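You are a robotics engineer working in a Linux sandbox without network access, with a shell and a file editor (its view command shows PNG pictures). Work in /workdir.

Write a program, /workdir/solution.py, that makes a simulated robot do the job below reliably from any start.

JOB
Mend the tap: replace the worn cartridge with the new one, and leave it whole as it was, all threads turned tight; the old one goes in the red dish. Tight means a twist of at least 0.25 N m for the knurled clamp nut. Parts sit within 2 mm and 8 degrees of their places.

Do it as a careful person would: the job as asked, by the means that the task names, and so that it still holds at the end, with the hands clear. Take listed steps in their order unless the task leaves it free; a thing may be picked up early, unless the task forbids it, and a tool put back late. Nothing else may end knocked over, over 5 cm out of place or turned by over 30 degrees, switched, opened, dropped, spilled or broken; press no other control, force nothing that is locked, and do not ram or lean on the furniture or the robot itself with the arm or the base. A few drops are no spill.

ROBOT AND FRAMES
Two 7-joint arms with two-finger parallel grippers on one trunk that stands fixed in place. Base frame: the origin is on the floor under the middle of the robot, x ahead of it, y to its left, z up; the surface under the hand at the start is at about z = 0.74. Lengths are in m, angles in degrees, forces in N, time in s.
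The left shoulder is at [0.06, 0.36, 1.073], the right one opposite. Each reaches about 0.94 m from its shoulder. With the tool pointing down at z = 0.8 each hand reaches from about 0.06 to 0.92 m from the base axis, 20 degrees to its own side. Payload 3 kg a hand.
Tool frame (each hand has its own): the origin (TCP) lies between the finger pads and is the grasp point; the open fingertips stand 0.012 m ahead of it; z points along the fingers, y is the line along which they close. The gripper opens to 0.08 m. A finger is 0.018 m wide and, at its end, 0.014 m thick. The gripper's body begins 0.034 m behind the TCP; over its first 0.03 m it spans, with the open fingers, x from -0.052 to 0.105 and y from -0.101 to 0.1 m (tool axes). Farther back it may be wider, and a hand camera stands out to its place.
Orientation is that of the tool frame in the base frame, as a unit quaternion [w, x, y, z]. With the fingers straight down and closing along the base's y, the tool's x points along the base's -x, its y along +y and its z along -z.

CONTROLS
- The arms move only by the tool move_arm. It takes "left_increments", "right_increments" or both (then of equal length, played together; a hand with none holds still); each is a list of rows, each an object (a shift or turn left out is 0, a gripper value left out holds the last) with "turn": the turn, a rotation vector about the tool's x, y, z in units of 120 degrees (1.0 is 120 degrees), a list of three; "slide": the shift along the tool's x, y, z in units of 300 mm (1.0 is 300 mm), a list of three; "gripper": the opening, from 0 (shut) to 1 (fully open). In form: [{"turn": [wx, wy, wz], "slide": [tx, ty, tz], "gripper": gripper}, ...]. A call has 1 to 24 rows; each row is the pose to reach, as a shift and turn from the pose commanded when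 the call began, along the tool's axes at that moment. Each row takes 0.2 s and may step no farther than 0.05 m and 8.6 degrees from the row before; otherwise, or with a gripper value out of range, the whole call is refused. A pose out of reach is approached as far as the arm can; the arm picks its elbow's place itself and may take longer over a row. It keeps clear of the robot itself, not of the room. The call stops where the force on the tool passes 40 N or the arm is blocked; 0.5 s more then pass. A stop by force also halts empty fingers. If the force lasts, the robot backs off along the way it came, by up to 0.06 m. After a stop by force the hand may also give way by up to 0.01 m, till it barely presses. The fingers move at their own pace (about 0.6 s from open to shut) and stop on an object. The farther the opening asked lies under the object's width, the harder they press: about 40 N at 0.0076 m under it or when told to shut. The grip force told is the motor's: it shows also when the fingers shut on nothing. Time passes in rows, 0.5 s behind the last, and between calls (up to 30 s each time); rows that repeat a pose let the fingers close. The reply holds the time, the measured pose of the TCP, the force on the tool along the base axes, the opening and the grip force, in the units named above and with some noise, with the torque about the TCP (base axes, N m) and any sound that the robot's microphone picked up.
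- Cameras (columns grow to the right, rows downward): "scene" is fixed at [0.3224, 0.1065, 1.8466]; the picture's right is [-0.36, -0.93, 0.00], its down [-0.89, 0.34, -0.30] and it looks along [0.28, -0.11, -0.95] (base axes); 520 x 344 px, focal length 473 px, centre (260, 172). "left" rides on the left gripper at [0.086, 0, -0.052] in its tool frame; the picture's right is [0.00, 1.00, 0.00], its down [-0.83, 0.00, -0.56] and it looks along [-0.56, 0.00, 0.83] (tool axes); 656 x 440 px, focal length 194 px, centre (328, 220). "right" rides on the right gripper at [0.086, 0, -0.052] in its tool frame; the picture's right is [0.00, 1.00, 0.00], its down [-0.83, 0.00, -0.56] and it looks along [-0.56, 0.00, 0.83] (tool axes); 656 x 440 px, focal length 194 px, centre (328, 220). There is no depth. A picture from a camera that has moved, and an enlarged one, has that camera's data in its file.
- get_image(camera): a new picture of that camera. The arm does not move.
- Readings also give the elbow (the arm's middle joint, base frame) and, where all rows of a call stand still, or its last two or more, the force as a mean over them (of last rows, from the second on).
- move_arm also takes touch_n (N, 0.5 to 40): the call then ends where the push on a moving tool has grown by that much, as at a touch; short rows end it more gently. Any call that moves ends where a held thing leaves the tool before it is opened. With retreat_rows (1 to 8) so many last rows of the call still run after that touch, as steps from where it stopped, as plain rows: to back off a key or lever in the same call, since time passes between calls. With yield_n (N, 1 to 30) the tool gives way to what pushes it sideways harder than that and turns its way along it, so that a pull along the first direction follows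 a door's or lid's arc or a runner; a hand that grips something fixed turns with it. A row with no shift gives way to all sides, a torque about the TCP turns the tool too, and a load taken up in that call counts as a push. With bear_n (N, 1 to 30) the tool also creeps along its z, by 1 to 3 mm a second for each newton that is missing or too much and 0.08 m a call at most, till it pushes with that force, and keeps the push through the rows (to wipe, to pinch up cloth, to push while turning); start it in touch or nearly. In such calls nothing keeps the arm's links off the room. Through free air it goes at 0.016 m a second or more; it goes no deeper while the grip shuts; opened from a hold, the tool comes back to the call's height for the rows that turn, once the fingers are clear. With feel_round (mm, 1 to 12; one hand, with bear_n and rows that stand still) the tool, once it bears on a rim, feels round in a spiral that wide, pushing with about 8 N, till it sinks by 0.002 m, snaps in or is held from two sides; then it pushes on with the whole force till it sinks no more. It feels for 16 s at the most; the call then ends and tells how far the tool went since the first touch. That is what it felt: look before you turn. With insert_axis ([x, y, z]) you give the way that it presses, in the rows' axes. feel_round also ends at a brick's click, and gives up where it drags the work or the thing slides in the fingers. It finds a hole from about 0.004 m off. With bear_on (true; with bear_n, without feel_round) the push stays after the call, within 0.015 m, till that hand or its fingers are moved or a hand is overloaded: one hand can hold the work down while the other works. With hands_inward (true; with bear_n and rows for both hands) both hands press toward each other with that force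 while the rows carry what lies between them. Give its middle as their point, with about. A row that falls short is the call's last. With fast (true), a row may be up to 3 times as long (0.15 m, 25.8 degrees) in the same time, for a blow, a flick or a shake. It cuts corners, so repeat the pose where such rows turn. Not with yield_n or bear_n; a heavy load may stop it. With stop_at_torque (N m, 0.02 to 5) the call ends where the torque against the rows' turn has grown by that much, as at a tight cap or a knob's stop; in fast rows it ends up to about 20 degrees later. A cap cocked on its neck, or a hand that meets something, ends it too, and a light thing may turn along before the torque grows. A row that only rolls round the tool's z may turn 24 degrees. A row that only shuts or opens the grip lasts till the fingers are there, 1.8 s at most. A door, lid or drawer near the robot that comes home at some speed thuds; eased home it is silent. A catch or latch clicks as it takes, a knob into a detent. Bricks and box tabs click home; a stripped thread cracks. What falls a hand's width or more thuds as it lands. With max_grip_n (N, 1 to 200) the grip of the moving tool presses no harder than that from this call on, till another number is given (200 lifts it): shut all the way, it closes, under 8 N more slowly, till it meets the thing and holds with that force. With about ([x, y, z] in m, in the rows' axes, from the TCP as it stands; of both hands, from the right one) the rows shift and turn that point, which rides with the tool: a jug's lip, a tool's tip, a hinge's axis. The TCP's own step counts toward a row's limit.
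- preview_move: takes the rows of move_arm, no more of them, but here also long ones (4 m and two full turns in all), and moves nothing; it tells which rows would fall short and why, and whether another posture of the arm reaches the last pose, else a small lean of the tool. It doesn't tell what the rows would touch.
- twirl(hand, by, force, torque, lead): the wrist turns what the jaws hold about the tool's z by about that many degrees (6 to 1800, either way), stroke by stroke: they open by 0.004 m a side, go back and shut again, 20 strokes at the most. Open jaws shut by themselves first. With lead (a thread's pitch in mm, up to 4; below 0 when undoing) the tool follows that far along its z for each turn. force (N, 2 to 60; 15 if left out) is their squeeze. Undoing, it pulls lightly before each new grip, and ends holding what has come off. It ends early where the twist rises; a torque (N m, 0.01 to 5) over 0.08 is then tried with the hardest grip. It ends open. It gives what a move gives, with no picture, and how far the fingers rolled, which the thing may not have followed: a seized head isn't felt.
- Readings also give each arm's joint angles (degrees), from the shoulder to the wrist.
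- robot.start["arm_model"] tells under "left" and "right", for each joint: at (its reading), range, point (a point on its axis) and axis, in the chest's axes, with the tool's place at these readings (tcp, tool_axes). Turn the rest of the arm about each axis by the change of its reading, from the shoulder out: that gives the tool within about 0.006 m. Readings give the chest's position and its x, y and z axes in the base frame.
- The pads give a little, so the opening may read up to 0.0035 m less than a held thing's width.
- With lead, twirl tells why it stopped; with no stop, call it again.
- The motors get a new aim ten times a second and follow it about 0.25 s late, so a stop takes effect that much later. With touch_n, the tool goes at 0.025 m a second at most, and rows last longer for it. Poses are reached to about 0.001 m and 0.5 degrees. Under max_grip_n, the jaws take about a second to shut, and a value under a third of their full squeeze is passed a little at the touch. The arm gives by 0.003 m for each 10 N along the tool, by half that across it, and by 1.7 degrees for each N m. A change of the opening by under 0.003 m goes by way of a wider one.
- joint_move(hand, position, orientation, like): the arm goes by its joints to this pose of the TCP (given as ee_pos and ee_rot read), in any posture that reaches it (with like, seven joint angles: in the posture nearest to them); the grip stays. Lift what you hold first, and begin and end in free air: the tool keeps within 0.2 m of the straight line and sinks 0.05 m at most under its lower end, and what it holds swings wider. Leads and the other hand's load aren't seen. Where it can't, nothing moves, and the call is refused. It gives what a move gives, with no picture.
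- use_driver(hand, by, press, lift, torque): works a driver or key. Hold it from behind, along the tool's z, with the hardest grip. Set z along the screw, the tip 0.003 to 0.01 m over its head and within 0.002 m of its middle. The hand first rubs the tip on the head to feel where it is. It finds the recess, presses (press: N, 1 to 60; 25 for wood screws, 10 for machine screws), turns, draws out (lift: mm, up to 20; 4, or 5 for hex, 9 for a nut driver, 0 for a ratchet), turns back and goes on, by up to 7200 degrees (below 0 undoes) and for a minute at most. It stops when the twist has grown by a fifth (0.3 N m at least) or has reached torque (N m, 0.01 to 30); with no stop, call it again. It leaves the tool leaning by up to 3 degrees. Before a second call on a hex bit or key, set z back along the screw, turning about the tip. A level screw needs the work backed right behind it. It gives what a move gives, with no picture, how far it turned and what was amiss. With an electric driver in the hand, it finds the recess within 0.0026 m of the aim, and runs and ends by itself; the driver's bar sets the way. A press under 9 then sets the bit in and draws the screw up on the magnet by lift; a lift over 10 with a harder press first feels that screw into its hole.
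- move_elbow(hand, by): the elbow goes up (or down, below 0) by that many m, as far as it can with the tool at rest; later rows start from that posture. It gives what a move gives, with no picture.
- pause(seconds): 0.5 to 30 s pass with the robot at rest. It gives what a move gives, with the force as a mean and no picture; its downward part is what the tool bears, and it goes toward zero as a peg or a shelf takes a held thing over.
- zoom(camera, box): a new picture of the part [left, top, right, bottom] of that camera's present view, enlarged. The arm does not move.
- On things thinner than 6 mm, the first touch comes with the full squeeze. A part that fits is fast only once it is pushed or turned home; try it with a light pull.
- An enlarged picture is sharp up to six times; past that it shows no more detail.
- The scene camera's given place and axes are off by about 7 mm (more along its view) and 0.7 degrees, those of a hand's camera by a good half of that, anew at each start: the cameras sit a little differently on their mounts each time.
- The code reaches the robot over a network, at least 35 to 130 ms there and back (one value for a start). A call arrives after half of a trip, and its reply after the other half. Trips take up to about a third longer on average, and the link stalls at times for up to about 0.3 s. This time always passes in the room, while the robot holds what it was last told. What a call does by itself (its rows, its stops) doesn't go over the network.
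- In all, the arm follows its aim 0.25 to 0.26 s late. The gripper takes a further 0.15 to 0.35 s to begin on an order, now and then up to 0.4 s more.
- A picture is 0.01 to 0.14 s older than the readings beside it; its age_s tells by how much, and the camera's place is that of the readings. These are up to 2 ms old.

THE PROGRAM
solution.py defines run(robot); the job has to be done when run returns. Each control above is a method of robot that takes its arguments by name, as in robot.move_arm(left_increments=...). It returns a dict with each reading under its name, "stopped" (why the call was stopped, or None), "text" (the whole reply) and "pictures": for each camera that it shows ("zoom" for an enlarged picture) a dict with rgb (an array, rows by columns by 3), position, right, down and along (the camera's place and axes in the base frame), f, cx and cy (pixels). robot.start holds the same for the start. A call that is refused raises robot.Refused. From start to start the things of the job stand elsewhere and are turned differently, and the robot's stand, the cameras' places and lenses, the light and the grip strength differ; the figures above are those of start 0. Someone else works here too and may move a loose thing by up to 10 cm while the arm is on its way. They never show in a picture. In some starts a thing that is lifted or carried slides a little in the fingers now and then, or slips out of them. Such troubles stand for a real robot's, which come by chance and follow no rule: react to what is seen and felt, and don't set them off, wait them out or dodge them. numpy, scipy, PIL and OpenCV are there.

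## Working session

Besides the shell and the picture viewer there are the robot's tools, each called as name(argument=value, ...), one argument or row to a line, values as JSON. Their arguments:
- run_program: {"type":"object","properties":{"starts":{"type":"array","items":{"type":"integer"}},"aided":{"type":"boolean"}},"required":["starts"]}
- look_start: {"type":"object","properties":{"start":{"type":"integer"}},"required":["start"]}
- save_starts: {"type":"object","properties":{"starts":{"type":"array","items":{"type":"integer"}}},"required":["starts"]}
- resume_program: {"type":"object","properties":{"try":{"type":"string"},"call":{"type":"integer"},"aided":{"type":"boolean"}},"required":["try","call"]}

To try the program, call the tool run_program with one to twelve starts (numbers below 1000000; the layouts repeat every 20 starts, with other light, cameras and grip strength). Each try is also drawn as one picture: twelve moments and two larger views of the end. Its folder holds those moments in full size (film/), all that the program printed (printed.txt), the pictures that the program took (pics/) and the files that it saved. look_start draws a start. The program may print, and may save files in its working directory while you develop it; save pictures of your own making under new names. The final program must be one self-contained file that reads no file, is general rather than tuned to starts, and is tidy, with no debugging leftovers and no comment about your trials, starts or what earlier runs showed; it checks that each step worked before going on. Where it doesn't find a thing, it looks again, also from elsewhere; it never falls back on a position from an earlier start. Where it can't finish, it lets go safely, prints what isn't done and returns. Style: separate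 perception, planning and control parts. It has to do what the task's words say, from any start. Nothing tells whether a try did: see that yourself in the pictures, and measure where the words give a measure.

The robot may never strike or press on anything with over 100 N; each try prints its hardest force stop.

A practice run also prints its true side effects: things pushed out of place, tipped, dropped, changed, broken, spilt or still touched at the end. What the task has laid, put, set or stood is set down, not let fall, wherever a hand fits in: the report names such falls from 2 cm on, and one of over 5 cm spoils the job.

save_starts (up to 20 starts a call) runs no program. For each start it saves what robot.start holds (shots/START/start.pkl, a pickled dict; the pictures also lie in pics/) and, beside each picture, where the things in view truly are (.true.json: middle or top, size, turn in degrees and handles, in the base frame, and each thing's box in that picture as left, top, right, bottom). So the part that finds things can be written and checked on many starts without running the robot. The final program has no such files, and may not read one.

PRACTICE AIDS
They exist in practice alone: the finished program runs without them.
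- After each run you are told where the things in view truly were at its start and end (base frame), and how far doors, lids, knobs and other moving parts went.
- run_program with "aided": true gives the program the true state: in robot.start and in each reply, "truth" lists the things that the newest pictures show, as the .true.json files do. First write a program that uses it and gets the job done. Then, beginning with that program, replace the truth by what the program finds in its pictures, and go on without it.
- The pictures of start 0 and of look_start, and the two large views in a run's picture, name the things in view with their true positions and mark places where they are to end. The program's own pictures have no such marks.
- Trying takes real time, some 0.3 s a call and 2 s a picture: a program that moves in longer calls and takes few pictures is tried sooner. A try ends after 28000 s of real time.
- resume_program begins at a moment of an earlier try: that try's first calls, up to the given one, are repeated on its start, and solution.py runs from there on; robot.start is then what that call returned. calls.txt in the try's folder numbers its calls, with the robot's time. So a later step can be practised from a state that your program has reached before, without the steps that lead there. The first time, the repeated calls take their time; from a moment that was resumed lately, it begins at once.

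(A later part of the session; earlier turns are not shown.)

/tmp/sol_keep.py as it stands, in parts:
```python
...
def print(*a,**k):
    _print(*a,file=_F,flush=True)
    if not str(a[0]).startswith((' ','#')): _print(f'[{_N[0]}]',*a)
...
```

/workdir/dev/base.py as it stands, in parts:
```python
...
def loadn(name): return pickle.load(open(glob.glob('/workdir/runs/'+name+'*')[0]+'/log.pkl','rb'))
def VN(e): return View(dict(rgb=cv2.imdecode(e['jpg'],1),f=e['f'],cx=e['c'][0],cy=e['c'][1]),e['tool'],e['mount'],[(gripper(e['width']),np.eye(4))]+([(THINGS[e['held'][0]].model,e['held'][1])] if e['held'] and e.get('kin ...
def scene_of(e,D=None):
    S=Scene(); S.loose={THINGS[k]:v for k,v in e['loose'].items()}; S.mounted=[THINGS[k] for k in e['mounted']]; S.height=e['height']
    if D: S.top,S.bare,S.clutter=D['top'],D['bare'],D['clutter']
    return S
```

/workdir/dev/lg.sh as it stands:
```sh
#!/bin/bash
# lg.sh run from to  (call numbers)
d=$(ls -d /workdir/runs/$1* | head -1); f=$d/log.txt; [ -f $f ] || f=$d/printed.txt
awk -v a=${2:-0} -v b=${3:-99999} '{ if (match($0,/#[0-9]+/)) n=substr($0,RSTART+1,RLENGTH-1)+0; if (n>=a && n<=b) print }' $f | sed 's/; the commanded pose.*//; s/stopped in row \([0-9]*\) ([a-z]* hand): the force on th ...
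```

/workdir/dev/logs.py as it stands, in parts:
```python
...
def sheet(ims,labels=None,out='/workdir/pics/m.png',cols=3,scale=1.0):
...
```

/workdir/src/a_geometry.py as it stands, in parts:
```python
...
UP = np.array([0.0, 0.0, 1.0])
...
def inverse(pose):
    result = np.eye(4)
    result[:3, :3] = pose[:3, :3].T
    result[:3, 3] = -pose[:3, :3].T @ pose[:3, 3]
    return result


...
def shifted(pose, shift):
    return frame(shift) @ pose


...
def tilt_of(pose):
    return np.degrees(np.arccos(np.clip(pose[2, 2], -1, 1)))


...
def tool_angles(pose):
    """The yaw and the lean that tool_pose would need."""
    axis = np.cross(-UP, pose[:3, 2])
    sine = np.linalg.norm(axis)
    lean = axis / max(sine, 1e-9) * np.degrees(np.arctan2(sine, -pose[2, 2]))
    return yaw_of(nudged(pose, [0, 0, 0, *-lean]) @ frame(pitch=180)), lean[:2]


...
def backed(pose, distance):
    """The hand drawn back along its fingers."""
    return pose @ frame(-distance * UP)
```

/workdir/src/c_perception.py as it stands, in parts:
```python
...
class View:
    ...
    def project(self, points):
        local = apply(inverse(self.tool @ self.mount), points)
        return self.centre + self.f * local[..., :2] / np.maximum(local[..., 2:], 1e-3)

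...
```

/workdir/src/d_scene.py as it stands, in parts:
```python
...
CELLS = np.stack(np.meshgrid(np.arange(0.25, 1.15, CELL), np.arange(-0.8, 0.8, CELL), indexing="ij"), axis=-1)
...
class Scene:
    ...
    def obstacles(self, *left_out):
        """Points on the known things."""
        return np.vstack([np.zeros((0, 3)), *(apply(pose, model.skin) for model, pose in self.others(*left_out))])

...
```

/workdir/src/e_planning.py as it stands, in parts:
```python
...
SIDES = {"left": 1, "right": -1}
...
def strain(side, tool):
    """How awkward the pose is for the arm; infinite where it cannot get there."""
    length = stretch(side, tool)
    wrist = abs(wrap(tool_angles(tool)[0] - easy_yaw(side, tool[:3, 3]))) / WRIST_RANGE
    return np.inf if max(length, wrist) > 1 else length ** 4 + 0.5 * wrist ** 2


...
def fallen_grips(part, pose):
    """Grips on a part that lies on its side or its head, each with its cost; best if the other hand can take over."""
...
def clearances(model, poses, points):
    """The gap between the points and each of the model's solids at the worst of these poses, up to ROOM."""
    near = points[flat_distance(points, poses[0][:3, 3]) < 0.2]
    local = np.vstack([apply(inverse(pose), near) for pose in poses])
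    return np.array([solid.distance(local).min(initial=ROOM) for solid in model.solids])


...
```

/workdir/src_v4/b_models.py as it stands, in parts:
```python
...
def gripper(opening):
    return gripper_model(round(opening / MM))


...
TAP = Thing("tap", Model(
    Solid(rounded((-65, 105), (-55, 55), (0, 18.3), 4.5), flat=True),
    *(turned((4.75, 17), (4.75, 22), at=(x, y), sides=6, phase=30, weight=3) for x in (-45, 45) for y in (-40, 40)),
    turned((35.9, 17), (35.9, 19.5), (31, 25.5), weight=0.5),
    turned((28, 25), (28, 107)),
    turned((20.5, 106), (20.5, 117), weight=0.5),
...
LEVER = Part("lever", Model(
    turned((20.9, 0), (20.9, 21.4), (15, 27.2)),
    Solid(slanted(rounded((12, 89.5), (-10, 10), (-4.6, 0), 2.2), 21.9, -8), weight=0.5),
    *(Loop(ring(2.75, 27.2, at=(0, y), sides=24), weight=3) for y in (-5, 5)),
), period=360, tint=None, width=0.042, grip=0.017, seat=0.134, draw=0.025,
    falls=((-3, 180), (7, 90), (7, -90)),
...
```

```bash
cd /workdir/dev && cat > t43.py <<'EOF'
from base import *
D=loadn('054_start91'); L=D['log']
ims=[];lab=[]
for e in L:
    if e['call'] in (77,87,89,91,93):
        v=VN(e); p=np.array([0.655,-0.01,0.76]); 
        q=v.project(p[None])[0] if hasattr(v,'project') else None
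        x,y=int(q[0]),int(q[1]); im=v.rgb[max(0,y-80):y+80,max(0,x-107):x+107]
        ims.append(cv2.resize(im,(642,480),interpolation=cv2.INTER_CUBIC)); lab.append(str(e['call']))
print([e['call'] for e in L if e['call']>70]); sheet(ims[:4],lab[:4],cols=2,scale=1)
e=L[-1]; S=scene_of(e,D); d=S.top.sum(axis=0); S.walls=CELLS[0,d>d.max()/2,1][[0,-1]]
pose=e['pose']; S.loose[LEVER]=pose; S.mounted=[t for t in S.mounted if t is not LEVER]
print(S.mounted, pose, inverse(S.loose[TAP])@pose)
obs=S.obstacles(LEVER)
for cost,g in fallen_grips(LEVER,pose):
    tool=pose@g.pose; hand=gripper(g.opening)
    way=[tool, backed(tool, 0.02), *(shifted(backed(tool, 0.04), rise * UP) for rise in (0, 0.04))]
    print(round(cost,1),(g.pose[:3,3]*1000).round(1),np.round(tool_angles(tool)[0]),round(tilt_of(tool)),g.opening,[round(strain(s,tool),2) for s in SIDES],(clearances(hand,way,obs)*1000).round(1),(clearances(gripper(g.width),[tool],obs)*1000).round(1))
EOF
python t43.py; cat ../src/d_scene.py
```

```text
[72, 73, 76, 77, 78, 79, 80, 81, 82, 86, 89, 93]
[Part(name='worn cartridge', model=<base.Model object at 0x7f250fdef100>, period=180, tint=None, width=0.024, grip=0.054, seat=0.08, draw=0.043, falls=((0, 90), (45, 90)), spots=(((0, 0, 0.009), 0.035, None), ((0, 0, 0.019), 0.035, None), ((0, 0, 0.03), 0.035, None), ((0, 0, 0.05), 0.024, None), ((0, 0, 0.036), 0.072, (0, 0, 1)))), Part(name='clamp nut', model=<base.Model object at 0x7f250fdef360>, period=0, tint=(0.05, 0.32), width=0.048, grip=0.0145, seat=0.108, draw=0.05, falls=((0, 180),), spots=(((0, 0, 0.007), 0.048, None),)), Part(name='dome cover', model=<base.Model object at 0x7f250fde6f90>, period=0, tint=None, width=0.055, grip=0.015, seat=0.107, draw=0.05, falls=((0, 180),), spots=(((0, 0, 0.008), 0.055, None),))] [[-0.787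 -0.06  -0.614  0.677]
 [ 0.615  0.008 -0.789 -0.029]
 [ 0.052 -0.998  0.03   0.76 ]
 [ 0.     0.     0.     1.   ]] [[ 0.225  0.041  0.974  0.012]
 [-0.973 -0.044  0.226  0.095]
 [ 0.052 -0.998  0.03   0.02 ]
 [ 0.     0.     0.     1.   ]]
6.3 [ 0. -0.  9.] 52.0 180 0.06 [np.float64(1.12), np.float64(0.58)] [ 20.   -0.2  20.    9.8 -16.6  20.   20. ] [ 20.    7.5  20.   12.2 -16.6  20.   20. ]
7.0 [ 0. -0.  9.] 52.0 180 0.06 [np.float64(1.12), np.float64(0.58)] [ 20.   -0.   20.   10.4 -16.6  20.   20. ] [ 20.    7.4  20.   12.2 -16.6  20.   20. ]
6.3 [ 0. -0.  9.] -128.0 180 0.06 [np.float64(0.78), inf] [ -0.2  20.    9.8  20.  -16.6  20.   20. ] [  7.5  20.   12.2  20.  -16.6  20.   20. ]
7.0 [ 0. -0.  9.] -128.0 180 0.06 [np.float64(0.78), inf] [ -0.   20.   10.4  20.  -16.6  20.   20. ] [  7.4  20.   12.2  20.  -16.6  20.   20. ]
6.3 [ 0. -0. -1.] 52.0 180 0.06 [np.float64(1.12), np.float64(0.61)] [ 20.   -1.6  20.    6.2 -23.5  18.2  20. ] [ 20.    5.1  20.   11.4 -23.5  18.2  20. ]
7.3 [ 0. -0. -1.] 52.0 155 0.06 [np.float64(1.12), np.float64(0.41)] [ 20.   -1.5  20.    5.3 -13.2  20.   18. ] [ 20.    6.   20.   10.6 -13.2  20.   18. ]
7.3 [ 0. -0. -1.] 52.0 155 0.06 [np.float64(1.19), inf] [ 20.   -1.8  20.    2.8 -31.8   8.3  20. ] [ 20.    5.   20.    6.1 -31.4   8.3  20. ]
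7.0 [ 0. -0. -1.] 52.0 180 0.06 [np.float64(1.12), np.float64(0.61)] [ 20.   -1.3  20.    6.1 -23.6  18.2  20. ] [ 20.    5.   20.   11.2 -23.6  18.2  20. ]
8.0 [ 0. -0. -1.] 52.0 155 0.06 [np.float64(1.12), np.float64(0.41)] [ 20.   -1.5  20.    5.5 -13.1  20.   16.9] [ 20.    5.9  20.   10.7 -13.1  20.   16.9]
8.0 [ 0. -0. -1.] 52.0 155 0.06 [np.float64(1.19), inf] [ 20.   -1.9  20.    2.7 -31.7   8.2  20. ] [ 20.    5.3  20.    6.1 -31.2   8.2  20. ]
6.3 [ 0. -0. -1.] -128.0 180 0.06 [np.float64(0.78), inf] [ -1.6  20.    6.2  20.  -23.5  18.2  20. ] [  5.1  20.   11.4  20.  -23.5  18.2  20. ]
7.3 [ 0. -0. -1.] -128.0 155 0.06 [np.float64(0.86), inf] [ -1.8  20.    2.8  20.  -31.8   8.3   3.8] [  5.   20.    6.1  20.  -31.4   8.3   3.8]
7.3 [ 0. -0. -1.] -128.0 155 0.06 [np.float64(0.78), inf] [ -1.5  20.    5.3  20.  -13.2  20.   20. ] [  6.   20.   10.6  20.  -13.2  20.   20. ]
7.0 [ 0. -0. -1.] -128.0 180 0.06 [np.float64(0.78), inf] [ -1.3  20.    6.1  20.  -23.6  18.2  20. ] [  5.   20.   11.2  20.  -23.6  18.2  20. ]
8.0 [ 0. -0. -1.] -128.0 155 0.06 [np.float64(0.85), inf] [ -1.9  20.    2.7  20.  -31.7   8.2   3.8] [  5.3  20.    6.1  20.  -31.2   8.2   3.8]
8.0 [ 0. -0. -1.] -128.0 155 0.06 [np.float64(0.78), inf] [ -1.5  20.    5.5  20.  -13.1  20.   20. ] [  5.9  20.   10.7  20.  -13.1  20.   20. ]
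6.1 [80.  0. 31.] 150.0 180 0.0226 [np.float64(0.83), np.float64(0.53)] [ -3.3   7.5  -4.1   8.1 -31.6 -14.9  20. ] [  6.5   8.   -1.    9.5 -31.6 -14.9  20. ]
1.6 [80.  0. 31.] 150.0 155 0.0226 [np.float64(0.67), np.float64(0.46)] [ -4.5  -2.9  -4.9  -4.8 -29.9 -15.   17.7] [  2.3   7.   -1.2  11.6 -29.9 -15.   17.7]
1.5 [80.  0. 31.] -30.0 180 0.0226 [np.float64(0.48), np.float64(0.69)] [  7.5  -3.3   8.1  -4.1 -31.6 -14.9  12. ] [  8.    6.5   9.5  -1.  -31.6 -14.9  12. ]
1.1 [80.  0. 31.] -30.0 155 0.0226 [np.float64(0.32), np.float64(0.61)] [ -2.9  -4.5  -4.8  -4.9 -29.9 -15.    4.5] [  7.    2.3  11.6  -1.2 -29.9 -15.    4.5]
7.1 [80.  0. 31.] -30.0 155 0.0226 [np.float64(0.83), np.float64(0.84)] [  8.1   5.7   8.9  -0.6 -28.1  -4.9  -0.3] [  8.3   6.6   9.2   5.6 -28.1  -4.9  -0.3]
# ======================================================================================
# Perception: what is known of the things on the table
# ======================================================================================

CELL = 0.01
CELLS = np.stack(np.meshgrid(np.arange(0.25, 1.15, CELL), np.arange(-0.8, 0.8, CELL), indexing="ij"), axis=-1)
SEATED = 2 * MM


def cells_at(height):
    return np.dstack([CELLS, np.full(CELLS.shape[:2], height)])


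def cell_of(points):
    return np.clip(np.round((points[..., :2] - CELLS[0, 0]) / CELL), 0, np.array(CELLS.shape[:2]) - 1).astype(int)


class Scene:
    """The last seen poses of the things, the parts that sit on the tap, and the rest of the table.

    lost tells, for a thing whose pose is not known, where to begin the search for it.
    snags lists the poses at which a hand has failed to take or to set down a part."""

    def __init__(self):
        self.height, self.walls = 0.74, (-0.5, 0.5)
        self.loose, self.mounted, self.lost = {}, [WORN, NUT, DOME, LEVER], {}
        self.top = np.ones(CELLS.shape[:2], bool)
        self.bare = self.top.copy()
        self.clutter, self.snags = np.zeros((0, 3)), []

    def seat(self, part):
        return shifted(self.loose[TAP], part.seat * UP)

    def pose(self, thing):
        return self.seat(thing) if thing in self.mounted else self.loose.get(thing)

    def forget(self, thing):
        self.loose.pop(thing, None)
        self.mounted = [part for part in self.mounted if part is not thing]

    def lose(self, thing):
        self.lost[thing] = self.pose(thing)[:3, 3]
        self.forget(thing)

    def note(self, thing, pose):
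        """Keep the pose, or that the thing is a part that sits on its seat."""
        self.forget(thing)
        if isinstance(thing, Part) and TAP in self.loose:
            offset = difference(pose, self.seat(thing))
            in_line = not thing.period or abs(wrap(offset[5], thing.period)) < 6
            if np.linalg.norm(offset[:3]) < 4 * MM and offset[2] < SEATED and tilt_of(pose) < 2.5 and in_line:
                self.mounted.append(thing)
                return
        self.loose[thing] = pose

    def others(self, *left_out):
        things = [*self.loose, *(self.mounted if TAP in self.loose else ())]
        return [(thing.model, self.pose(thing)) for thing in things if thing not in left_out]

    def obstacles(self, *left_out):
        """Points on the known things."""
        return np.vstack([np.zeros((0, 3)), *(apply(pose, model.skin) for model, pose in self.others(*left_out))])

    def floor(self, point):
        """The height of what a thing would rest on at this point: the table, a pan or the tap's plate."""
        for thing, rise in ((TAP, 0.018), (DISH, 0.004), (TRAY, 0.004)):
            probe = [*point[:2], self.height + rise / 2]
            if thing in self.loose and thing.model.distance(apply(inverse(self.loose[thing]), probe)) < 0:
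                return self.height + rise
        return self.height

    def on_tap(self, part):
        offset = self.pose(part)[:3, 3] - self.loose[TAP][:3, 3]
        return np.hypot(*offset[:2]) < 0.03 and offset[2] > 0.07

    def in_dish(self, part):
        corners = apply(inverse(self.loose[DISH]) @ self.pose(part), part.model.corners)
        return np.abs(corners[:, :2]).max() < DISH.model.size[0] / 2 and corners[:, 2].min() < 0.01

    def outline_table(self, views):
        """Find where the table's wood shows, how far the table extends, and the walls at its ends."""
        cells = cells_at(self.height)
        wood = np.array([view.sample(view.table_wood, cells) == 1 for view in views])
        lit = np.array([view.sample(view.colours[1], cells) > -0.17 for view in views])
        rich = np.array([view.sample(view.colours[0].sum(axis=2), cells) > -0.07 for view in views])
        sure = ndimage.binary_opening((wood & lit & rich).any(axis=0), iterations=2)
        if sure.sum() * CELL ** 2 < 0.1:
            raise Trouble("the table is not seen")
        outline = cv2.convexHull(np.argwhere(sure.T).astype(np.int32))
        self.top = cv2.fillConvexPoly(np.zeros(sure.shape, np.uint8), outline, 1) > 0
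        self.bare = wood.any(axis=0) & self.top
        depths = self.top.sum(axis=0)
        self.walls = CELLS[0, depths > depths.max() / 2, 1][[0, -1]]

    def carve_clutter(self, views):
        """Whatever else stands on the table reaches at most as high as no view shows wood behind it."""
        levels = np.stack([cells_at(self.height + rise) for rise in np.arange(0, 0.28, CELL)], axis=2)
        wood, strange = np.zeros(levels.shape[:3], bool), np.zeros(levels.shape[:2], bool)
        for view in views:
            seen = view.sample(view.table_wood, levels)
            known = view.screened(cells_at(self.height + 2 * MM), self.others())
            wood |= seen == 1
            strange |= (seen[..., 0] == 0) & ~ndimage.binary_dilation(known, iterations=2)
        strange &= ndimage.binary_erosion(self.top, iterations=3) & ~wood[..., 0]
        standing = ndimage.binary_opening(strange, np.ones((4, 4)))
        self.clutter = levels[np.logical_and.accumulate(~wood, axis=2) & standing[..., None]]

    def hints(self, view, thing, tint, area):
        """The places in the area where the picture suggests the thing, the likeliest first."""
        points, known = cells_at(self.height + 0.015), self.others(thing)
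        likeness = view.likeness(tint) if tint else view.apart_from(known, self.clutter).likeness(None)
        open_to_view = area & ndimage.binary_erosion(self.top) & ~view.screened(points, known)
        interest = np.nan_to_num(view.sample(likeness, points)) * open_to_view
        interest[tuple(cell_of(self.clutter).T)] = 0
        size = thing.model.size[:2].min()
        interest = ndimage.gaussian_filter(interest, size / 3 / CELL)
        while interest.max() > 0.002:
            place = CELLS[np.unravel_index(interest.argmax(), interest.shape)]
            interest[np.abs(CELLS - place).max(axis=2) < 0.04 + size / 3] = 0
            yield np.r_[place, self.floor(place)]

    def fit_around(self, views, thing, place, reach, fallen):
        """The best fit of the thing as it might rest near the place."""
        others = self.others(thing)
        views = [view.apart_from(others) for view in views]
        guesses = [shifted(rest, place) for rest in resting_poses(thing, fallen)]
        freedom = (0.01, 0.01, 0, 0, 0, 6 if thing.period or fallen else 0)
        seen = locate(views, thing.model, guesses, (reach, reach, 0), freedom, others, slack=4, keep=6)
        step = self.floor(apply(seen.pose, thing.model.middle)) - place[2]
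        if step:
            ray = seen.pose[:3, 3] - np.mean([view.eye for view in views], axis=0)
            seen = refine(views, thing.model, shifted(seen.pose, ray * step / ray[2]), freedom, others)
        return seen

    def fit_again(self, views, thing, reach, turn):
        """The fit of the thing close to its known pose. A standing cartridge looks much alike after any turn."""
        pose, others = self.pose(thing), self.others(thing)
        standing, turns, play = tilt_of(pose) < 10, range(-turn, turn + 1, 2), 5
        if standing and thing.model is CARTRIDGE:
            turns = range(-90, 90, 10)
        elif standing and not thing.period:
            turns, play = [0], 0
        guesses, freedom = [nudged(pose, [0, 0, 0, 0, 0, yaw]) for yaw in turns], (4 * MM, 4 * MM, 0, 0, 0, play)
        seen = locate(views, thing.model, guesses, (reach, reach, 0), freedom, others, keep=6)
        if standing and thing is NEW and notches_across(views, seen.pose, others):
            quarter = frame(yaw=90 if difference(seen.pose, pose)[5] < 0 else -90)
            return refine(views, thing.model, seen.pose @ quarter, freedom, others)
        return seen

    def fit_on_tap(self, views, part, turns):
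        """The fit of the part on its seat or stuck above it, turned by one of the turns."""
        guesses = [nudged(self.seat(part), [0, 0, part.draw / 2, 0, 0, turn]) for turn in turns]
        freedom = (0.8 * MM, 0.8 * MM, 5 * MM, 1, 1, 5 if part.period else 0)
        others = self.others(part)
        seen = locate(views, part.model, guesses, (MM, MM, part.draw / 2 + 3 * MM), freedom, others)
        return discounted(views, part.model, seen, others)

    def fit_askew(self, views, part, seen, guesses):
        """The sighting, or a pose near one of the guesses if that fits the views clearly better."""
        freedom, others = (5 * MM, 5 * MM, 5 * MM, 8, 8, 8), self.others(part)
        askew = locate(views, part.model, guesses, (0.014,) * 3, freedom, others, slack=6, keep=6)
        askew = discounted(views, part.model, askew, others)
        return askew if askew.score > seen.score + 0.04 else seen

    def fit_caught(self, views, part):
        """The fit of a part that may have come down on the tap in any way; a cartridge may lie across its mouth."""
        seen, seat = self.fit_on_tap(views, part, range(0, part.period or 1, 10)), self.seat(part)
        uprights = [seen.pose, shifted(seat, part.draw / 3 * UP)]
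        seen = self.fit_askew(views, part, seen, [pose for upright in uprights for pose in leaning(part, upright)])
        if part.model is CARTRIDGE and seen.score < CLEAR:
            mouth = shifted(seat, 0.04 * UP)
            seen = self.fit_askew(views, part, seen, tilted(mouth, mouth[:3, 3], (42, 55, 68, 81), 15))
        return seen
```

View /workdir/pics/m.png

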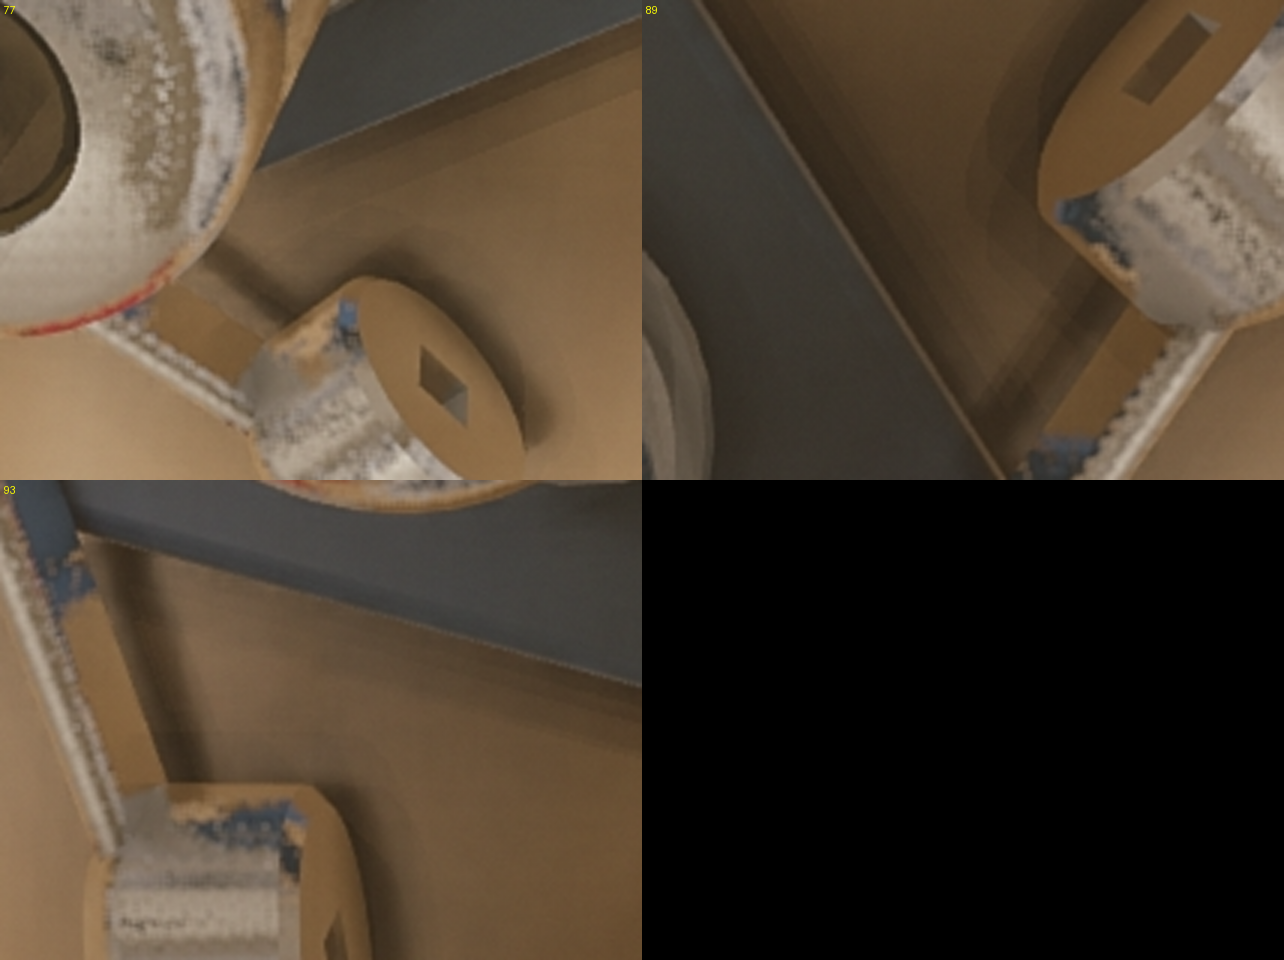

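```bash
cd /workdir && dev/lg.sh 054_start95 200 276 200
```

```text
 #200 fit_again1 tap s=0.42 p=[ 0.7163 -0.0485 0.7398] yaw=-116.4 err [0.2 0.3 0.3] tyaw -116.0
 #200 fit_on_tap3 dome cover s=0.29 p=[ 0.7165 -0.0484 0.8465] yaw=-116.4 tilt=0.1 gap [ 0.2 0.1 -0.2] err [ 0.5 -0.4 0.5] tyaw -115.0
 #200 fit_askew3 dome cover s=0.29 p=[ 0.7165 -0.0484 0.8465] yaw=-116.4 tilt=0.1 err [ 0.5 -0.4 0.5] tyaw -115.0
#200 t=561 fit ['lever'] []
#200 t=561 pick ['lever'] []
 #202 fit_again1 lever s=0.43 p=[ 0.7098 -0.3498 0.7398] yaw=-120.5 err [-0.5 -0.1 -1.2] tyaw -120.0
 #204 fit_again1 lever s=0.44 p=[ 0.7097 -0.3498 0.7398] yaw=-120.5 err [-0.6 -0.2 -1.2] tyaw -120.0
 #206 t=581 r play ['touch_n'] p=[0.709, -0.3504, 0.7562] F=[0.3, 0.0, 0.8] Tz=0.0 w=0.072 g=0.2 
 #207 t=582 r set_fingers [] p=[0.709, -0.3505, 0.7562] F=[-0.1, -1.0, 0.6] Tz=-0.01 w=0.0417 g=35.6 
 #208 t=585 r play ['touch_n'] p=[0.7095, -0.3497, 0.777] F=[0.1, 0.1, -0.7] Tz=-0.01 w=0.0417 g=36.5 
#209 t=587 seat [] ['right']
 #211 fit_again1 tap s=0.40 p=[ 0.7164 -0.049 0.7398] yaw=-116.5 err [ 0.4 -0.2 0.3] tyaw -116.0
 #213 fit_held1 lever s=0.39 p=[ 0.7165 -0.0487 0.9043] yaw=-116.9 tilt=0.5 change [-0.1 0.1 0.3] [0.1 0.3 0.2] hold [-1. 0. 16.7] err [ 0.1 0.1 -1.5] tyaw -117.0
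 #214 t=597 r play ['touch_n'] p=[0.716, -0.0496, 0.9072] F=[0.5, 0.5, -1.4] Tz=0.0 w=0.0417 g=36.1 TOUCH7
 #215 fit_held1 lever s=0.41 p=[ 0.7164 -0.0488 0.8905] yaw=-116.9 tilt=0.4 change [0. 0. 0.] [-0.1 0. 0. ] hold [-1. 0.1 16.7] err [-0.1 0. -1.3] tyaw -117.0
 #216 t=601 r play ['bear_n', 'feel_round'] p=[0.7154, -0.0498, 0.8903] F=[0.0, -0.3, -0.4] Tz=-0.03 w=0.0417 g=36.0 snap stopped in row 3 (right hand): it sank and bears again, or is held from two si
 #217 t=602 r play ['bear_n'] p=[0.7154, -0.0498, 0.8903] F=[-3.6, -2.2, 7.0] Tz=0.01 w=0.0417 g=36.2 
 #218 t=604 r set_fingers [] p=[0.7154, -0.0498, 0.8903] F=[-0.1, -0.2, 1.0] Tz=-0.01 w=0.0717 g=0.0 pop 
 #219 fit_on_tap1 lever s=0.35 p=[ 0.7159 -0.0482 0.8728] yaw=-115.8 tilt=1.7 gap [-0.6 0.8 -0.9] err [-0.2 0.7 -1.2] tyaw -116.0 ttilt 3
Trying to fit the lever: it is not fast.
#221 t=608 fit ['lever'] []
#221 t=608 pick ['lever'] []
 #223 fit_again1 tap s=0.46 p=[ 0.7161 -0.0485 0.7398] yaw=-116.4 err [0.1 0.3 0.3] tyaw -116.0
 #225 t=616 r play ['touch_n'] p=[0.7167, -0.0483, 0.891] F=[0.4, 1.1, -0.3] Tz=0.0 w=0.0717 g=0.1 
 #226 t=618 r set_fingers [] p=[0.7169, -0.0481, 0.8911] F=[1.1, 1.3, 0.5] Tz=0.0 w=0.042 g=37.6 snap 
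 #227 t=620 r play ['touch_n'] p=[0.7163, -0.0476, 0.9163] F=[-0.4, 0.2, -0.4] Tz=0.0 w=0.042 g=37.1 pop 
#228 t=622 seat [] ['right']
 #229 fit_again1 tap s=0.44 p=[ 0.7161 -0.0485 0.7398] yaw=-116.3 err [0.1 0.3 0.3] tyaw -116.0
 #231 fit_held1 lever s=0.36 p=[ 0.7159 -0.0483 0.9037] yaw=-115.2 tilt=0.1 change [0. 0.1 0.7] [-0.1 -0. -1.2] hold [ 0.5 0.1 18. ] err [ 0.4 0.9 -2.2] tyaw -115.0
 #232 t=630 r play ['touch_n'] p=[0.7166, -0.0478, 0.8911] F=[1.2, 1.0, -1.8] Tz=-0.05 w=0.042 g=37.7 snap TOUCH13
 #233 t=631 r play ['bear_n'] p=[0.7167, -0.0478, 0.8911] F=[-4.0, -1.7, 7.7] Tz=-0.02 w=0.042 g=37.6 
 #234 t=633 r set_fingers [] p=[0.7167, -0.0478, 0.8911] F=[-0.6, -0.2, -0.2] Tz=0.01 w=0.0719 g=0.0 pop 
 #235 fit_on_tap1 lever s=0.35 p=[ 0.7169 -0.0478 0.8722] yaw=-116.5 tilt=1.1 gap [ 0.8 0.7 -1.5] err [ 0.5 1.6 -1.4] tyaw -116.0 ttilt 3
Trying to fit the lever: it is not fast.
#237 t=636 fit ['lever'] []
#237 t=636 pick ['lever'] []
 #238 fit_again1 tap s=0.45 p=[ 0.7162 -0.0483 0.7398] yaw=-116.5 err [0.1 0.5 0.3] tyaw -116.0
 #240 t=643 r play ['touch_n'] p=[0.7159, -0.0481, 0.8899] F=[-0.1, -0.2, -0.5] Tz=0.03 w=0.0719 g=0.0 
 #241 t=644 r set_fingers [] p=[0.7159, -0.0482, 0.89] F=[0.4, 0.5, 0.8] Tz=0.02 w=0.042 g=36.8 
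 #242 t=646 r play ['touch_n'] p=[0.7158, -0.0484, 0.9154] F=[-1.0, -0.2, -0.8] Tz=0.04 w=0.042 g=37.0 
#243 t=648 seat [] ['right']
 #244 fit_again1 tap s=0.41 p=[ 0.7164 -0.0487 0.7398] yaw=-116.4 err [0.4 0.1 0.3] tyaw -116.0
 #246 fit_held1 lever s=0.36 p=[ 0.7185 -0.0461 0.9031] yaw=-113.3 tilt=5.2 change [-3.3 0.4 1.7] [-0.4 -5.1 -3.1] hold [-3.3 0.3 17.8] err [ 3.2 2.5 -4. ] tyaw -115.0 ttilt 3
 #248 fit_held1 lever s=0.37 p=[ 0.7165 -0.0479 0.9049] yaw=-116.1 tilt=0.3 change [ 0. 0.1 -0. ] [-0.2 0. 0. ] hold [-3.3 0.4 17.8] err [ 2.5 1.5 -4.2] tyaw -118.0 ttilt 2
 #249 t=657 r play ['touch_n'] p=[0.716, -0.049, 0.9078] F=[1.5, 1.6, -1.1] Tz=0.02 w=0.042 g=36.9 TOUCH8
 #250 fit_held1 lever s=0.38 p=[ 0.717 -0.0474 0.8898] yaw=-116.1 tilt=0.6 change [0. 0.1 0.1] [-0.2 -0. -0.1] hold [-3.3 0.5 17.8] err [ 3.1 1.8 -4.5] tyaw -118.0 ttilt 2
 #251 t=663 r play ['bear_n', 'feel_round'] p=[0.7168, -0.0477, 0.8899] F=[1.3, 0.9, 0.2] Tz=-0.05 w=0.042 g=36.7 snap stopped in row 3 (right hand): it sank and bears again, or is held from two sides
 #252 t=664 r play ['bear_n'] p=[0.7168, -0.0477, 0.8899] F=[-3.1, -1.9, 8.3] Tz=0.0 w=0.042 g=36.8 
 #253 t=666 r set_fingers [] p=[0.7168, -0.0478, 0.8899] F=[0.3, 0.3, -0.7] Tz=-0.03 w=0.0718 g=0.1 pop 
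 #254 fit_on_tap1 lever s=0.33 p=[ 0.7169 -0.0479 0.8721] yaw=-116.5 tilt=0.8 gap [ 0.5 0.8 -1.6] err [ 0.5 1.5 -1.3] tyaw -116.0 ttilt 3
Trying to fit the lever: it is not fast.
#256 t=670 fit ['lever'] []
#256 t=670 pick ['lever'] []
 #258 fit_again1 tap s=0.46 p=[ 0.7159 -0.0486 0.7398] yaw=-116.3 err [-0.1 0.2 0.3] tyaw -116.0
 #260 t=678 r play ['touch_n'] p=[0.7154, -0.0484, 0.8908] F=[-0.3, 0.0, -1.0] Tz=0.01 w=0.0718 g=0.0 
 #261 t=679 r set_fingers [] p=[0.7165, -0.0482, 0.891] F=[-0.2, 2.5, 0.8] Tz=-0.03 w=0.0417 g=37.3 snap 
 #262 t=681 r play ['touch_n'] p=[0.7158, -0.0479, 0.9157] F=[-1.5, 0.2, -1.8] Tz=-0.01 w=0.042 g=36.5 pop 
#263 t=683 seat [] ['right']
 #264 fit_again1 tap s=0.44 p=[ 0.7158 -0.0486 0.7398] yaw=-116.3 err [-0.2 0.1 0.3] tyaw -116.0
 #266 fit_held1 lever s=0.37 p=[ 0.7157 -0.0484 0.904 ] yaw=-115.7 change [0. 0.1 0.9] [ 0. -0. -0.6] hold [-0.2 0.1 17.9] err [-0. 0.9 -2. ] tyaw -116.0
 #267 t=691 r play ['touch_n'] p=[0.7166, -0.0479, 0.8911] F=[2.6, 2.6, -2.6] Tz=-0.03 w=0.042 g=36.9 snap TOUCH13
 #268 t=692 r play ['bear_n'] p=[0.7166, -0.0479, 0.8911] F=[0.3, -0.7, 9.4] Tz=-0.02 w=0.042 g=36.6 
 #269 t=694 r set_fingers [] p=[0.7166, -0.0479, 0.891] F=[-0.9, -0.3, 0.7] Tz=0.03 w=0.0719 g=0.2 
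 #270 fit_on_tap1 lever s=0.37 p=[ 0.7159 -0.0486 0.8737] yaw=-116.3 tilt=0.3 gap [ 0.1 -0. -0. ] err [-0.1 -0.1 -1.2] tyaw -116.0
 #274 fit_again1 red dish s=0.54 p=[ 0.5608 -0.2757 0.7398] yaw=24.4 err [-0.2 0.3 -0.5] tyaw -65.0
 #275 fit_again1 worn cartridge s=0.37 p=[ 0.5604 -0.2764 0.7438] yaw=-119.4 err [-0.6 -0.4 0. ] tyaw -119.0
#275 t=700 withdraw [] []
The tap is mended.
```

```bash
cd /workdir && cat src/f_control.py src/g_scout.py
```

```text
# ======================================================================================
# Control: the arms, their fingers and their cameras
# ======================================================================================


class Link:
    """The robot's controls, its latest readings and what it has heard."""

    def __init__(self, robot):
        self.robot, self.readings, self.sounds = robot, dict(robot.start), ""
        self.arms = robot.start["arm_model"]

    def call(self, control, **arguments):
        try:
            reply = getattr(self.robot, control)(**arguments)
        except self.robot.Refused as refusal:
            raise Refusal(f"the robot refused {control} ({refusal})") from refusal
        self.readings.update(reply)
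        self.sounds += reply.get("heard") or ""
        return reply

    @property
    def snapped(self):
        """Whether the lever has been heard to snap on, and not to pop off since."""
        return self.sounds.rfind("snap") > self.sounds.rfind("pop")


class Hand:
    """One arm. Its rows count from the pose last commanded, which aim keeps track of.

    While it holds a part, grip is how that was taken and hold is the part's pose in the tool frame."""

    def __init__(self, link, scene, side):
        self.link, self.scene, self.side, self.mount = link, scene, side, MOUNT
        self.partner = self.part = self.grip = self.hold = None
        self.resync()

    def read(self, name):
        return self.link.readings[f"{self.side}_{name}"]

    @property
    def pose(self):
        pose = frame(self.read("ee_pos"))
        pose[:3, :3] = Rotation.from_quat(np.roll(self.read("ee_rot"), -1)).as_matrix()
        return pose

    @property
    def width(self):
        return self.read("gripper_width")

    def distance(self, pose):
        return np.linalg.norm(self.pose[:3, 3] - pose[:3, 3])

    def resync(self):
        self.aim, self.doubt = self.pose, 1.0

    def check_hold(self, reply):
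        if self.part and ("left the tool" in (reply["stopped"] or "") or self.width < self.grip.width - 0.006):
            part, self.scene.lost[self.part] = self.part, self.pose[:3, 3]
            self.release()
            raise Trouble(f"the {part.name} slipped out of the fingers")

    def play(self, poses, opening=None, **options):
        """Run through the poses in one call."""
        rows = []
        for pose in poses:
            step = difference(inverse(self.aim) @ pose, np.eye(4))
            rows.append({"slide": list(step[:3] / 0.3), "turn": list(step[3:] / 120)})
            if opening is not None:
                rows[-1]["gripper"] = opening / 0.08
        reply = self.link.call("move_arm", **{f"{self.side}_increments": rows}, **options)
        self.doubt += (4 * np.linalg.norm(poses[-1][:3, 3] - self.aim[:3, 3])) ** 2
        self.aim = poses[-1]
        if reply["stopped"] or "bear_n" in options or self.distance(self.aim) > 0.008:
            self.resync()
        self.check_hold(reply)
        return reply

    def move(self, goal, step=0.045, **options):
        """Go straight to the goal and ease in; tells whether a touch ended the move."""
        yaw, lean = tool_angles(goal)
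        middle = easy_yaw(self.side, goal[:3, 3])
        end = np.r_[goal[:3, 3], middle + wrap(yaw - middle), lean]
        while True:
            yaw, lean = tool_angles(self.aim)
            by_joint = easy_yaw(self.side, self.aim[:3, 3]) + SIDES[self.side] * (45 + self.read("joint angles")[6])
            start = np.r_[self.aim[:3, 3], by_joint + wrap(yaw - by_joint), lean]
            if flat_distance(end, start) < 0.1 and abs(wrap(end[3] - start[3])) < 30:
                end[3] = start[3] + wrap(end[3] - start[3])
            change = end - start
            length = max(np.linalg.norm(change[:3]), np.linalg.norm(change[3:]) * step / 7.5, 1e-6)
            count = int(np.ceil(length / step))
            shares = [row / count for row in range(1, min(count, 19) + 1)]
            if count <= 19:
                easing = [1 - rest / length for rest in (0.02, 0.008, 0.002) if rest < 0.7 * length / count]
                shares[-1:] = [*easing, 1, 1]
            poses = [tool_pose(row[:3], row[3], row[4:]) for row in start + np.outer(shares, change)]
            reply = self.play(poses, **options)
            if reply["stopped"] and "touch_n" in options:
                return True
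            if reply["stopped"] or self.distance(poses[-1]) > 0.015:
                raise Trouble(f"the {self.side} arm did not get to its goal")
            if count <= 19:
                self.correct_aim(length)
                return False

    def correct_aim(self, length):
        """Readings are noisy and sums of rows drift: after a free move, weigh one against the other."""
        if length > 0.0015 and np.linalg.norm(self.read("wrist_force")) < 2.5:
            gain = (self.doubt + 0.01) / (self.doubt + 1.01)
            self.aim, self.doubt = nudged(self.aim, gain * difference(self.pose, self.aim)), gain

    def swing(self, goal):
        """Go by the joints, in free air, to the goal in the arm's natural posture."""
        joints = natural_joints(self.link.arms[self.side], self.side, goal)
        if joints is None:
            raise Refusal(f"the {self.side} arm has no good posture for its goal")
        orientation = np.roll(Rotation.from_matrix(goal[:3, :3]).as_quat(), 1)
        reply = self.link.call("joint_move", hand=self.side, position=goal[:3, 3].tolist(),
                               orientation=orientation.tolist(), like=joints.tolist())
        self.resync()
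        self.check_hold(reply)
        if self.distance(goal) > 0.01:
            raise Trouble(f"the {self.side} arm did not get to its goal")

    def straighten(self):
        """Take back the swing that the elbow gathers as the hand goes about, if this pose allows it."""
        if abs(self.read("joint angles")[2]) > 15:
            with contextlib.suppress(Refusal):
                self.swing(self.aim)

    def go_over(self, goal):
        for pose in plan_route(self.scene, self.side, self.aim, goal):
            if np.linalg.norm(difference(pose, self.aim) / [MM, MM, MM, 1, 1, 1]) > 3:
                self.move(pose)
                self.straighten()

    def rise(self):
        self.go_over(self.aim)

    def rest(self):
        self.go_over(rest_pose(self.side))

    def travel(self, goal):
        """Go to above the goal, with the other hand out of the way."""
        self.partner.rest()
        self.go_over(goal)

    def approach(self, goal, **options):
        """Come to the goal from above, unless it is close by."""
        if self.distance(goal) > 0.025:
            self.travel(goal)
        self.move(goal, **options)

    def feel_to(self, goal):
        """Go slowly to a goal that lies close to other things."""
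        if self.move(goal, step=0.005, touch_n=4) and self.distance(goal) > 0.004:
            raise Trouble(f"the {self.side} hand met something on its way")

    def lower_to(self, goal):
        """Go down to the goal and a little past it, ever more slowly; tells whether a touch ended that."""
        return (self.move(shifted(goal, 0.01 * UP), step=0.004, touch_n=4)
                or self.move(shifted(goal, -0.008 * UP), step=0.002, touch_n=3))

    def set_fingers(self, opening):
        self.link.call("move_arm", **{f"{self.side}_increments": [{"gripper": max(opening, 0) / 0.08}]})

    def grasp(self, part, grip, hold):
        """Close no further than a firm grip needs, so that the fingers catch nothing else if the part slips."""
        self.set_fingers(grip.width - 0.009)
        if abs(self.width - grip.width) > 0.004:
            self.set_fingers(grip.opening)
            raise Trouble(f"the fingers did not close on the {part.name}")
        self.part, self.grip, self.hold = part, grip, shifted(hold, [0, -(hold @ grip.pose)[1, 3], 0])

    def lift(self, part, grip, hold, height, force):
        """Grasp the part and raise it; tells whether it came with less than this force, and lets go if not."""
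        self.grasp(part, grip, hold)
        if self.move(shifted(self.aim, height * UP), step=0.004, touch_n=force):
            self.release()
        return self.part is part

    def release(self):
        self.part = None
        self.set_fingers(self.grip.opening)

    def press(self, **options):
        """Push what is held gently home. That leaves the pose commanded some mm past the one that is read."""
        self.play([self.aim] * 3, bear_n=8, **options)
        self.doubt = 100.0

    def twirl(self, **arguments):
        """Turn what lies between the fingers; tells why that ended, if it ended early."""
        reply = self.link.call("twirl", hand=self.side, force=20, **arguments)
        self.resync()
        return reply["stopped"] or ""

    def look(self, point=None, size=None):
        """A picture of the hand's camera: whole, or enlarged to show so many m around the point."""
        if point is None:
            picture = self.link.call("get_image", camera=self.side)["pictures"][self.side]
        else:
            whole = self.link.robot.start["pictures"][self.side]
            limits = np.array(whole["rgb"].shape[1::-1], float)
            x, y, depth = apply(inverse(self.pose @ self.mount), point)
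            scale = whole["f"] / max(depth, 0.02)
            half = limits / 2 * np.clip(scale * size / limits[1], 1 / 6, 1)
            middle = np.clip([whole["cx"] + scale * x, whole["cy"] + scale * y], half, limits - half)
            box = [*map(float, middle - half), *map(float, middle + half)]
            picture = self.link.call("zoom", camera=self.side, box=box)["pictures"]["zoom"]
        load = [(self.part.model, self.hold)] if self.part else []
        return View(picture, self.pose, self.mount, [(gripper(self.width), np.eye(4)), *load])

    def closeup(self, thing, pose, margin=0.03):
        return self.look(apply(pose, thing.model.middle), 0.8 * np.linalg.norm(thing.model.size) + margin)


# ======================================================================================
# Looking: taking the cameras to where they show what the job needs to know
# ======================================================================================


class Scout:
    """Finds and checks things with the hands' cameras, and keeps the scene up to date."""

    def __init__(self, hands, scene):
        self.hands, self.scene = hands, scene

    def survey(self):
        scene = self.scene
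        self.overviews()
        self.search(TAP, "right")
        for side in ("right", "left"):
            self.calibrate_camera(self.hands[side])
        views = self.overviews()
        self.search(DISH, "right")
        with contextlib.suppress(Trouble):
            self.search(TRAY, "left")
        self.search(NEW, "right")
        scene.carve_clutter(views)

    def overviews(self):
        views = []
        for hand in self.hands.values():
            hand.travel(lookout(hand.side))
            views.append(hand.look())
        self.scene.outline_table(views)
        return views

    def calibrate_camera(self, hand):
        scene, guess = self.scene, self.scene.pose(TAP)
        views = self.views_from(hand, calibration_poses(hand.side, guess), TAP, guess, 0)
        mount, seen = calibrate(views, guess, [(part.model, part.seat) for part in scene.mounted])
        if seen.score < FAINT:
            raise Trouble("the views of the tap do not agree")
        hand.mount, scene.loose[TAP], scene.height = mount, seen.pose, seen.pose[2, 3]

    @staticmethod
    def views_from(hand, stations, thing, pose, margin):
        views = []
        for station in stations:
            hand.travel(station)
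            views.append(hand.closeup(thing, pose, margin))
        return views

    def views_round(self, hand, thing, pose):
        return self.views_from(hand, vantages(self.scene, hand.side, pose[:3, 3]), thing, pose, 0.06)

    def inspect(self, hand, thing):
        """See that the thing is where it is thought to be, and note its exact pose. In doubt the hand goes round it."""
        scene, pose = self.scene, self.scene.pose(thing)
        seen = scene.fit_again([hand.closeup(thing, pose)], thing, reach=0.012, turn=6)
        if seen.score < CLEAR:
            seen = scene.fit_again(self.views_round(hand, thing, pose), thing, reach=0.025, turn=20)
        if seen.score < FAINT:
            scene.lose(thing)
            raise Trouble(f"the {thing.name} is not where it was")
        scene.note(thing, seen.pose)

    @staticmethod
    def measure_hold(hand):
        """Note where the part sits in the fingers; tells whether that could be seen."""
        seen = fit_held(hand.closeup(hand.part, hand.pose @ hand.hold), hand.part, hand.hold)
        if seen.score > FAINT:
            hand.hold = seen.pose
        return seen.score > FAINT

    def is_below(self, hand, height, doubt=0.0):
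        """Whether the held part is below this height. It may have slid in the fingers, by doubt if that is not seen."""
        def excess():
            return (hand.pose @ hand.hold)[2, 3] - height

        leeway = 0 if excess() < 0 or self.measure_hold(hand) else doubt
        return excess() < leeway

    @staticmethod
    def locate_offered(taker):
        """The pose of the part that the other hand holds out to this one."""
        giver = taker.partner
        part, guess, others = giver.part, giver.pose @ giver.hold, [(gripper(giver.width), giver.pose)]
        spins = range(-45, 45, 5) if part.model is CARTRIDGE else (0,)
        guesses = [guess @ frame(yaw=spin) for spin in spins]
        freedom = (2 * MM, 2 * MM, 2 * MM, 2, 2, 2)
        seen = locate([taker.closeup(part, guess)], part.model, guesses, (4 * MM,) * 3, freedom, others, keep=6)
        return seen.pose if seen.score > FAINT else guess

    def check_seat(self, hand, part):
        """Tell whether the part that the hand has just let go sits on its seat."""
        scene, seat = self.scene, self.scene.seat(part)
        seen = scene.fit_on_tap([hand.closeup(part, shifted(seat, 0.01 * UP), 0.05)], part, (-4, 0, 4))
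        if seen.score > CLEAR:
            scene.note(part, seen.pose)
        if part not in scene.mounted:
            self.look_on_tap(hand, part, least=FAINT)
        return part in scene.mounted

    def look_on_tap(self, hand, part, least):
        """Look from all round whether the part is on the tap, with at least this score, and note how it sits there."""
        scene = self.scene
        scene.forget(part)
        views = self.views_round(hand, part, shifted(scene.seat(part), part.draw / 2 * UP))
        self.inspect(hand, TAP)
        seen = scene.fit_caught(views, part)
        rise = apply(seen.pose, part.model.middle)[2] - apply(scene.seat(part), part.model.middle)[2]
        if seen.score > least and rise > -2.5 * MM:
            scene.note(part, seen.pose)

    def visit(self, thing):
        """Look at the thing from above, and search for it if it is not where it was."""
        self.find(thing)
        place = self.scene.pose(thing)[:3, 3]
        hand = self.hands[nearest_side(place)]
        hand.travel(easy_pose(hand.side, place))
        with contextlib.suppress(Trouble):
            self.inspect(hand, thing)
        self.find(thing)

    def review(self, place):
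        """Look again at the things round a place, since any of them may have been moved."""
        for thing in [thing for thing, pose in self.scene.loose.items() if flat_distance(pose[:3, 3], place) < 0.25]:
            with contextlib.suppress(Trouble):
                self.visit(thing)

    def find(self, *things):
        """Search for those of the things whose pose is not known."""
        scene = self.scene
        for thing in things:
            if scene.pose(thing) is None:
                place = scene.lost[thing]
                side = nearest_side(place)
                if isinstance(thing, Part) and flat_distance(place, scene.pose(TAP)[:3, 3]) < 0.1:
                    self.look_on_tap(self.hands[side], thing, least=FAIR)
                if scene.pose(thing) is None:
                    self.search(thing, side, place)

    def search(self, thing, side, place=None):
        """Look for the thing from one station after another. A part that was lost at a place may have fallen."""
        fallen = isinstance(thing, Part) and place is not None
        for looker, station, area in lookouts(self.scene, side, place):
            self.hands[looker].travel(station)
            for seen in self.candidates(self.hands[looker], thing, area, fallen):
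                if fallen or seen.score < (FAIR if thing is TAP else CLEAR):
                    seen = self.look_closer(thing, seen.pose, fallen)
                if seen.score > FAIR:
                    self.scene.note(thing, seen.pose)
                    return
        raise Trouble(f"the {thing.name} is not found")

    def candidates(self, hand, thing, area, fallen):
        """The best fits in enlarged pictures of the places that the whole picture hints at."""
        view, found = hand.look(), []
        reach = 0.035 + thing.model.size[:2].min() / 3
        tints = dict.fromkeys([thing.tint, None] if isinstance(thing, Part) else [thing.tint])
        for place in itertools.chain(*(itertools.islice(self.scene.hints(view, thing, t, area), 6) for t in tints)):
            closeup = hand.look(place + thing.model.middle[2] * UP, 2 * reach + thing.model.size.max())
            found.append(self.scene.fit_around([closeup], thing, place, reach, fallen))
            if found[-1].score > CLEAR:
                break
        return sorted((seen for seen in found if seen.score > HINT), key=lambda seen: -seen.score)[:2]

    def look_closer(self, thing, pose, fallen):
        scene, middle = self.scene, apply(pose, thing.model.middle)
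        views = self.views_round(self.hands[nearest_side(middle)], thing, pose)
        seen = scene.fit_around(views, thing, np.r_[middle[:2], scene.floor(middle)], 0.025, fallen)
        return scene.fit_askew(views, thing, seen, leaning(thing, seen.pose)) if fallen else seen
```

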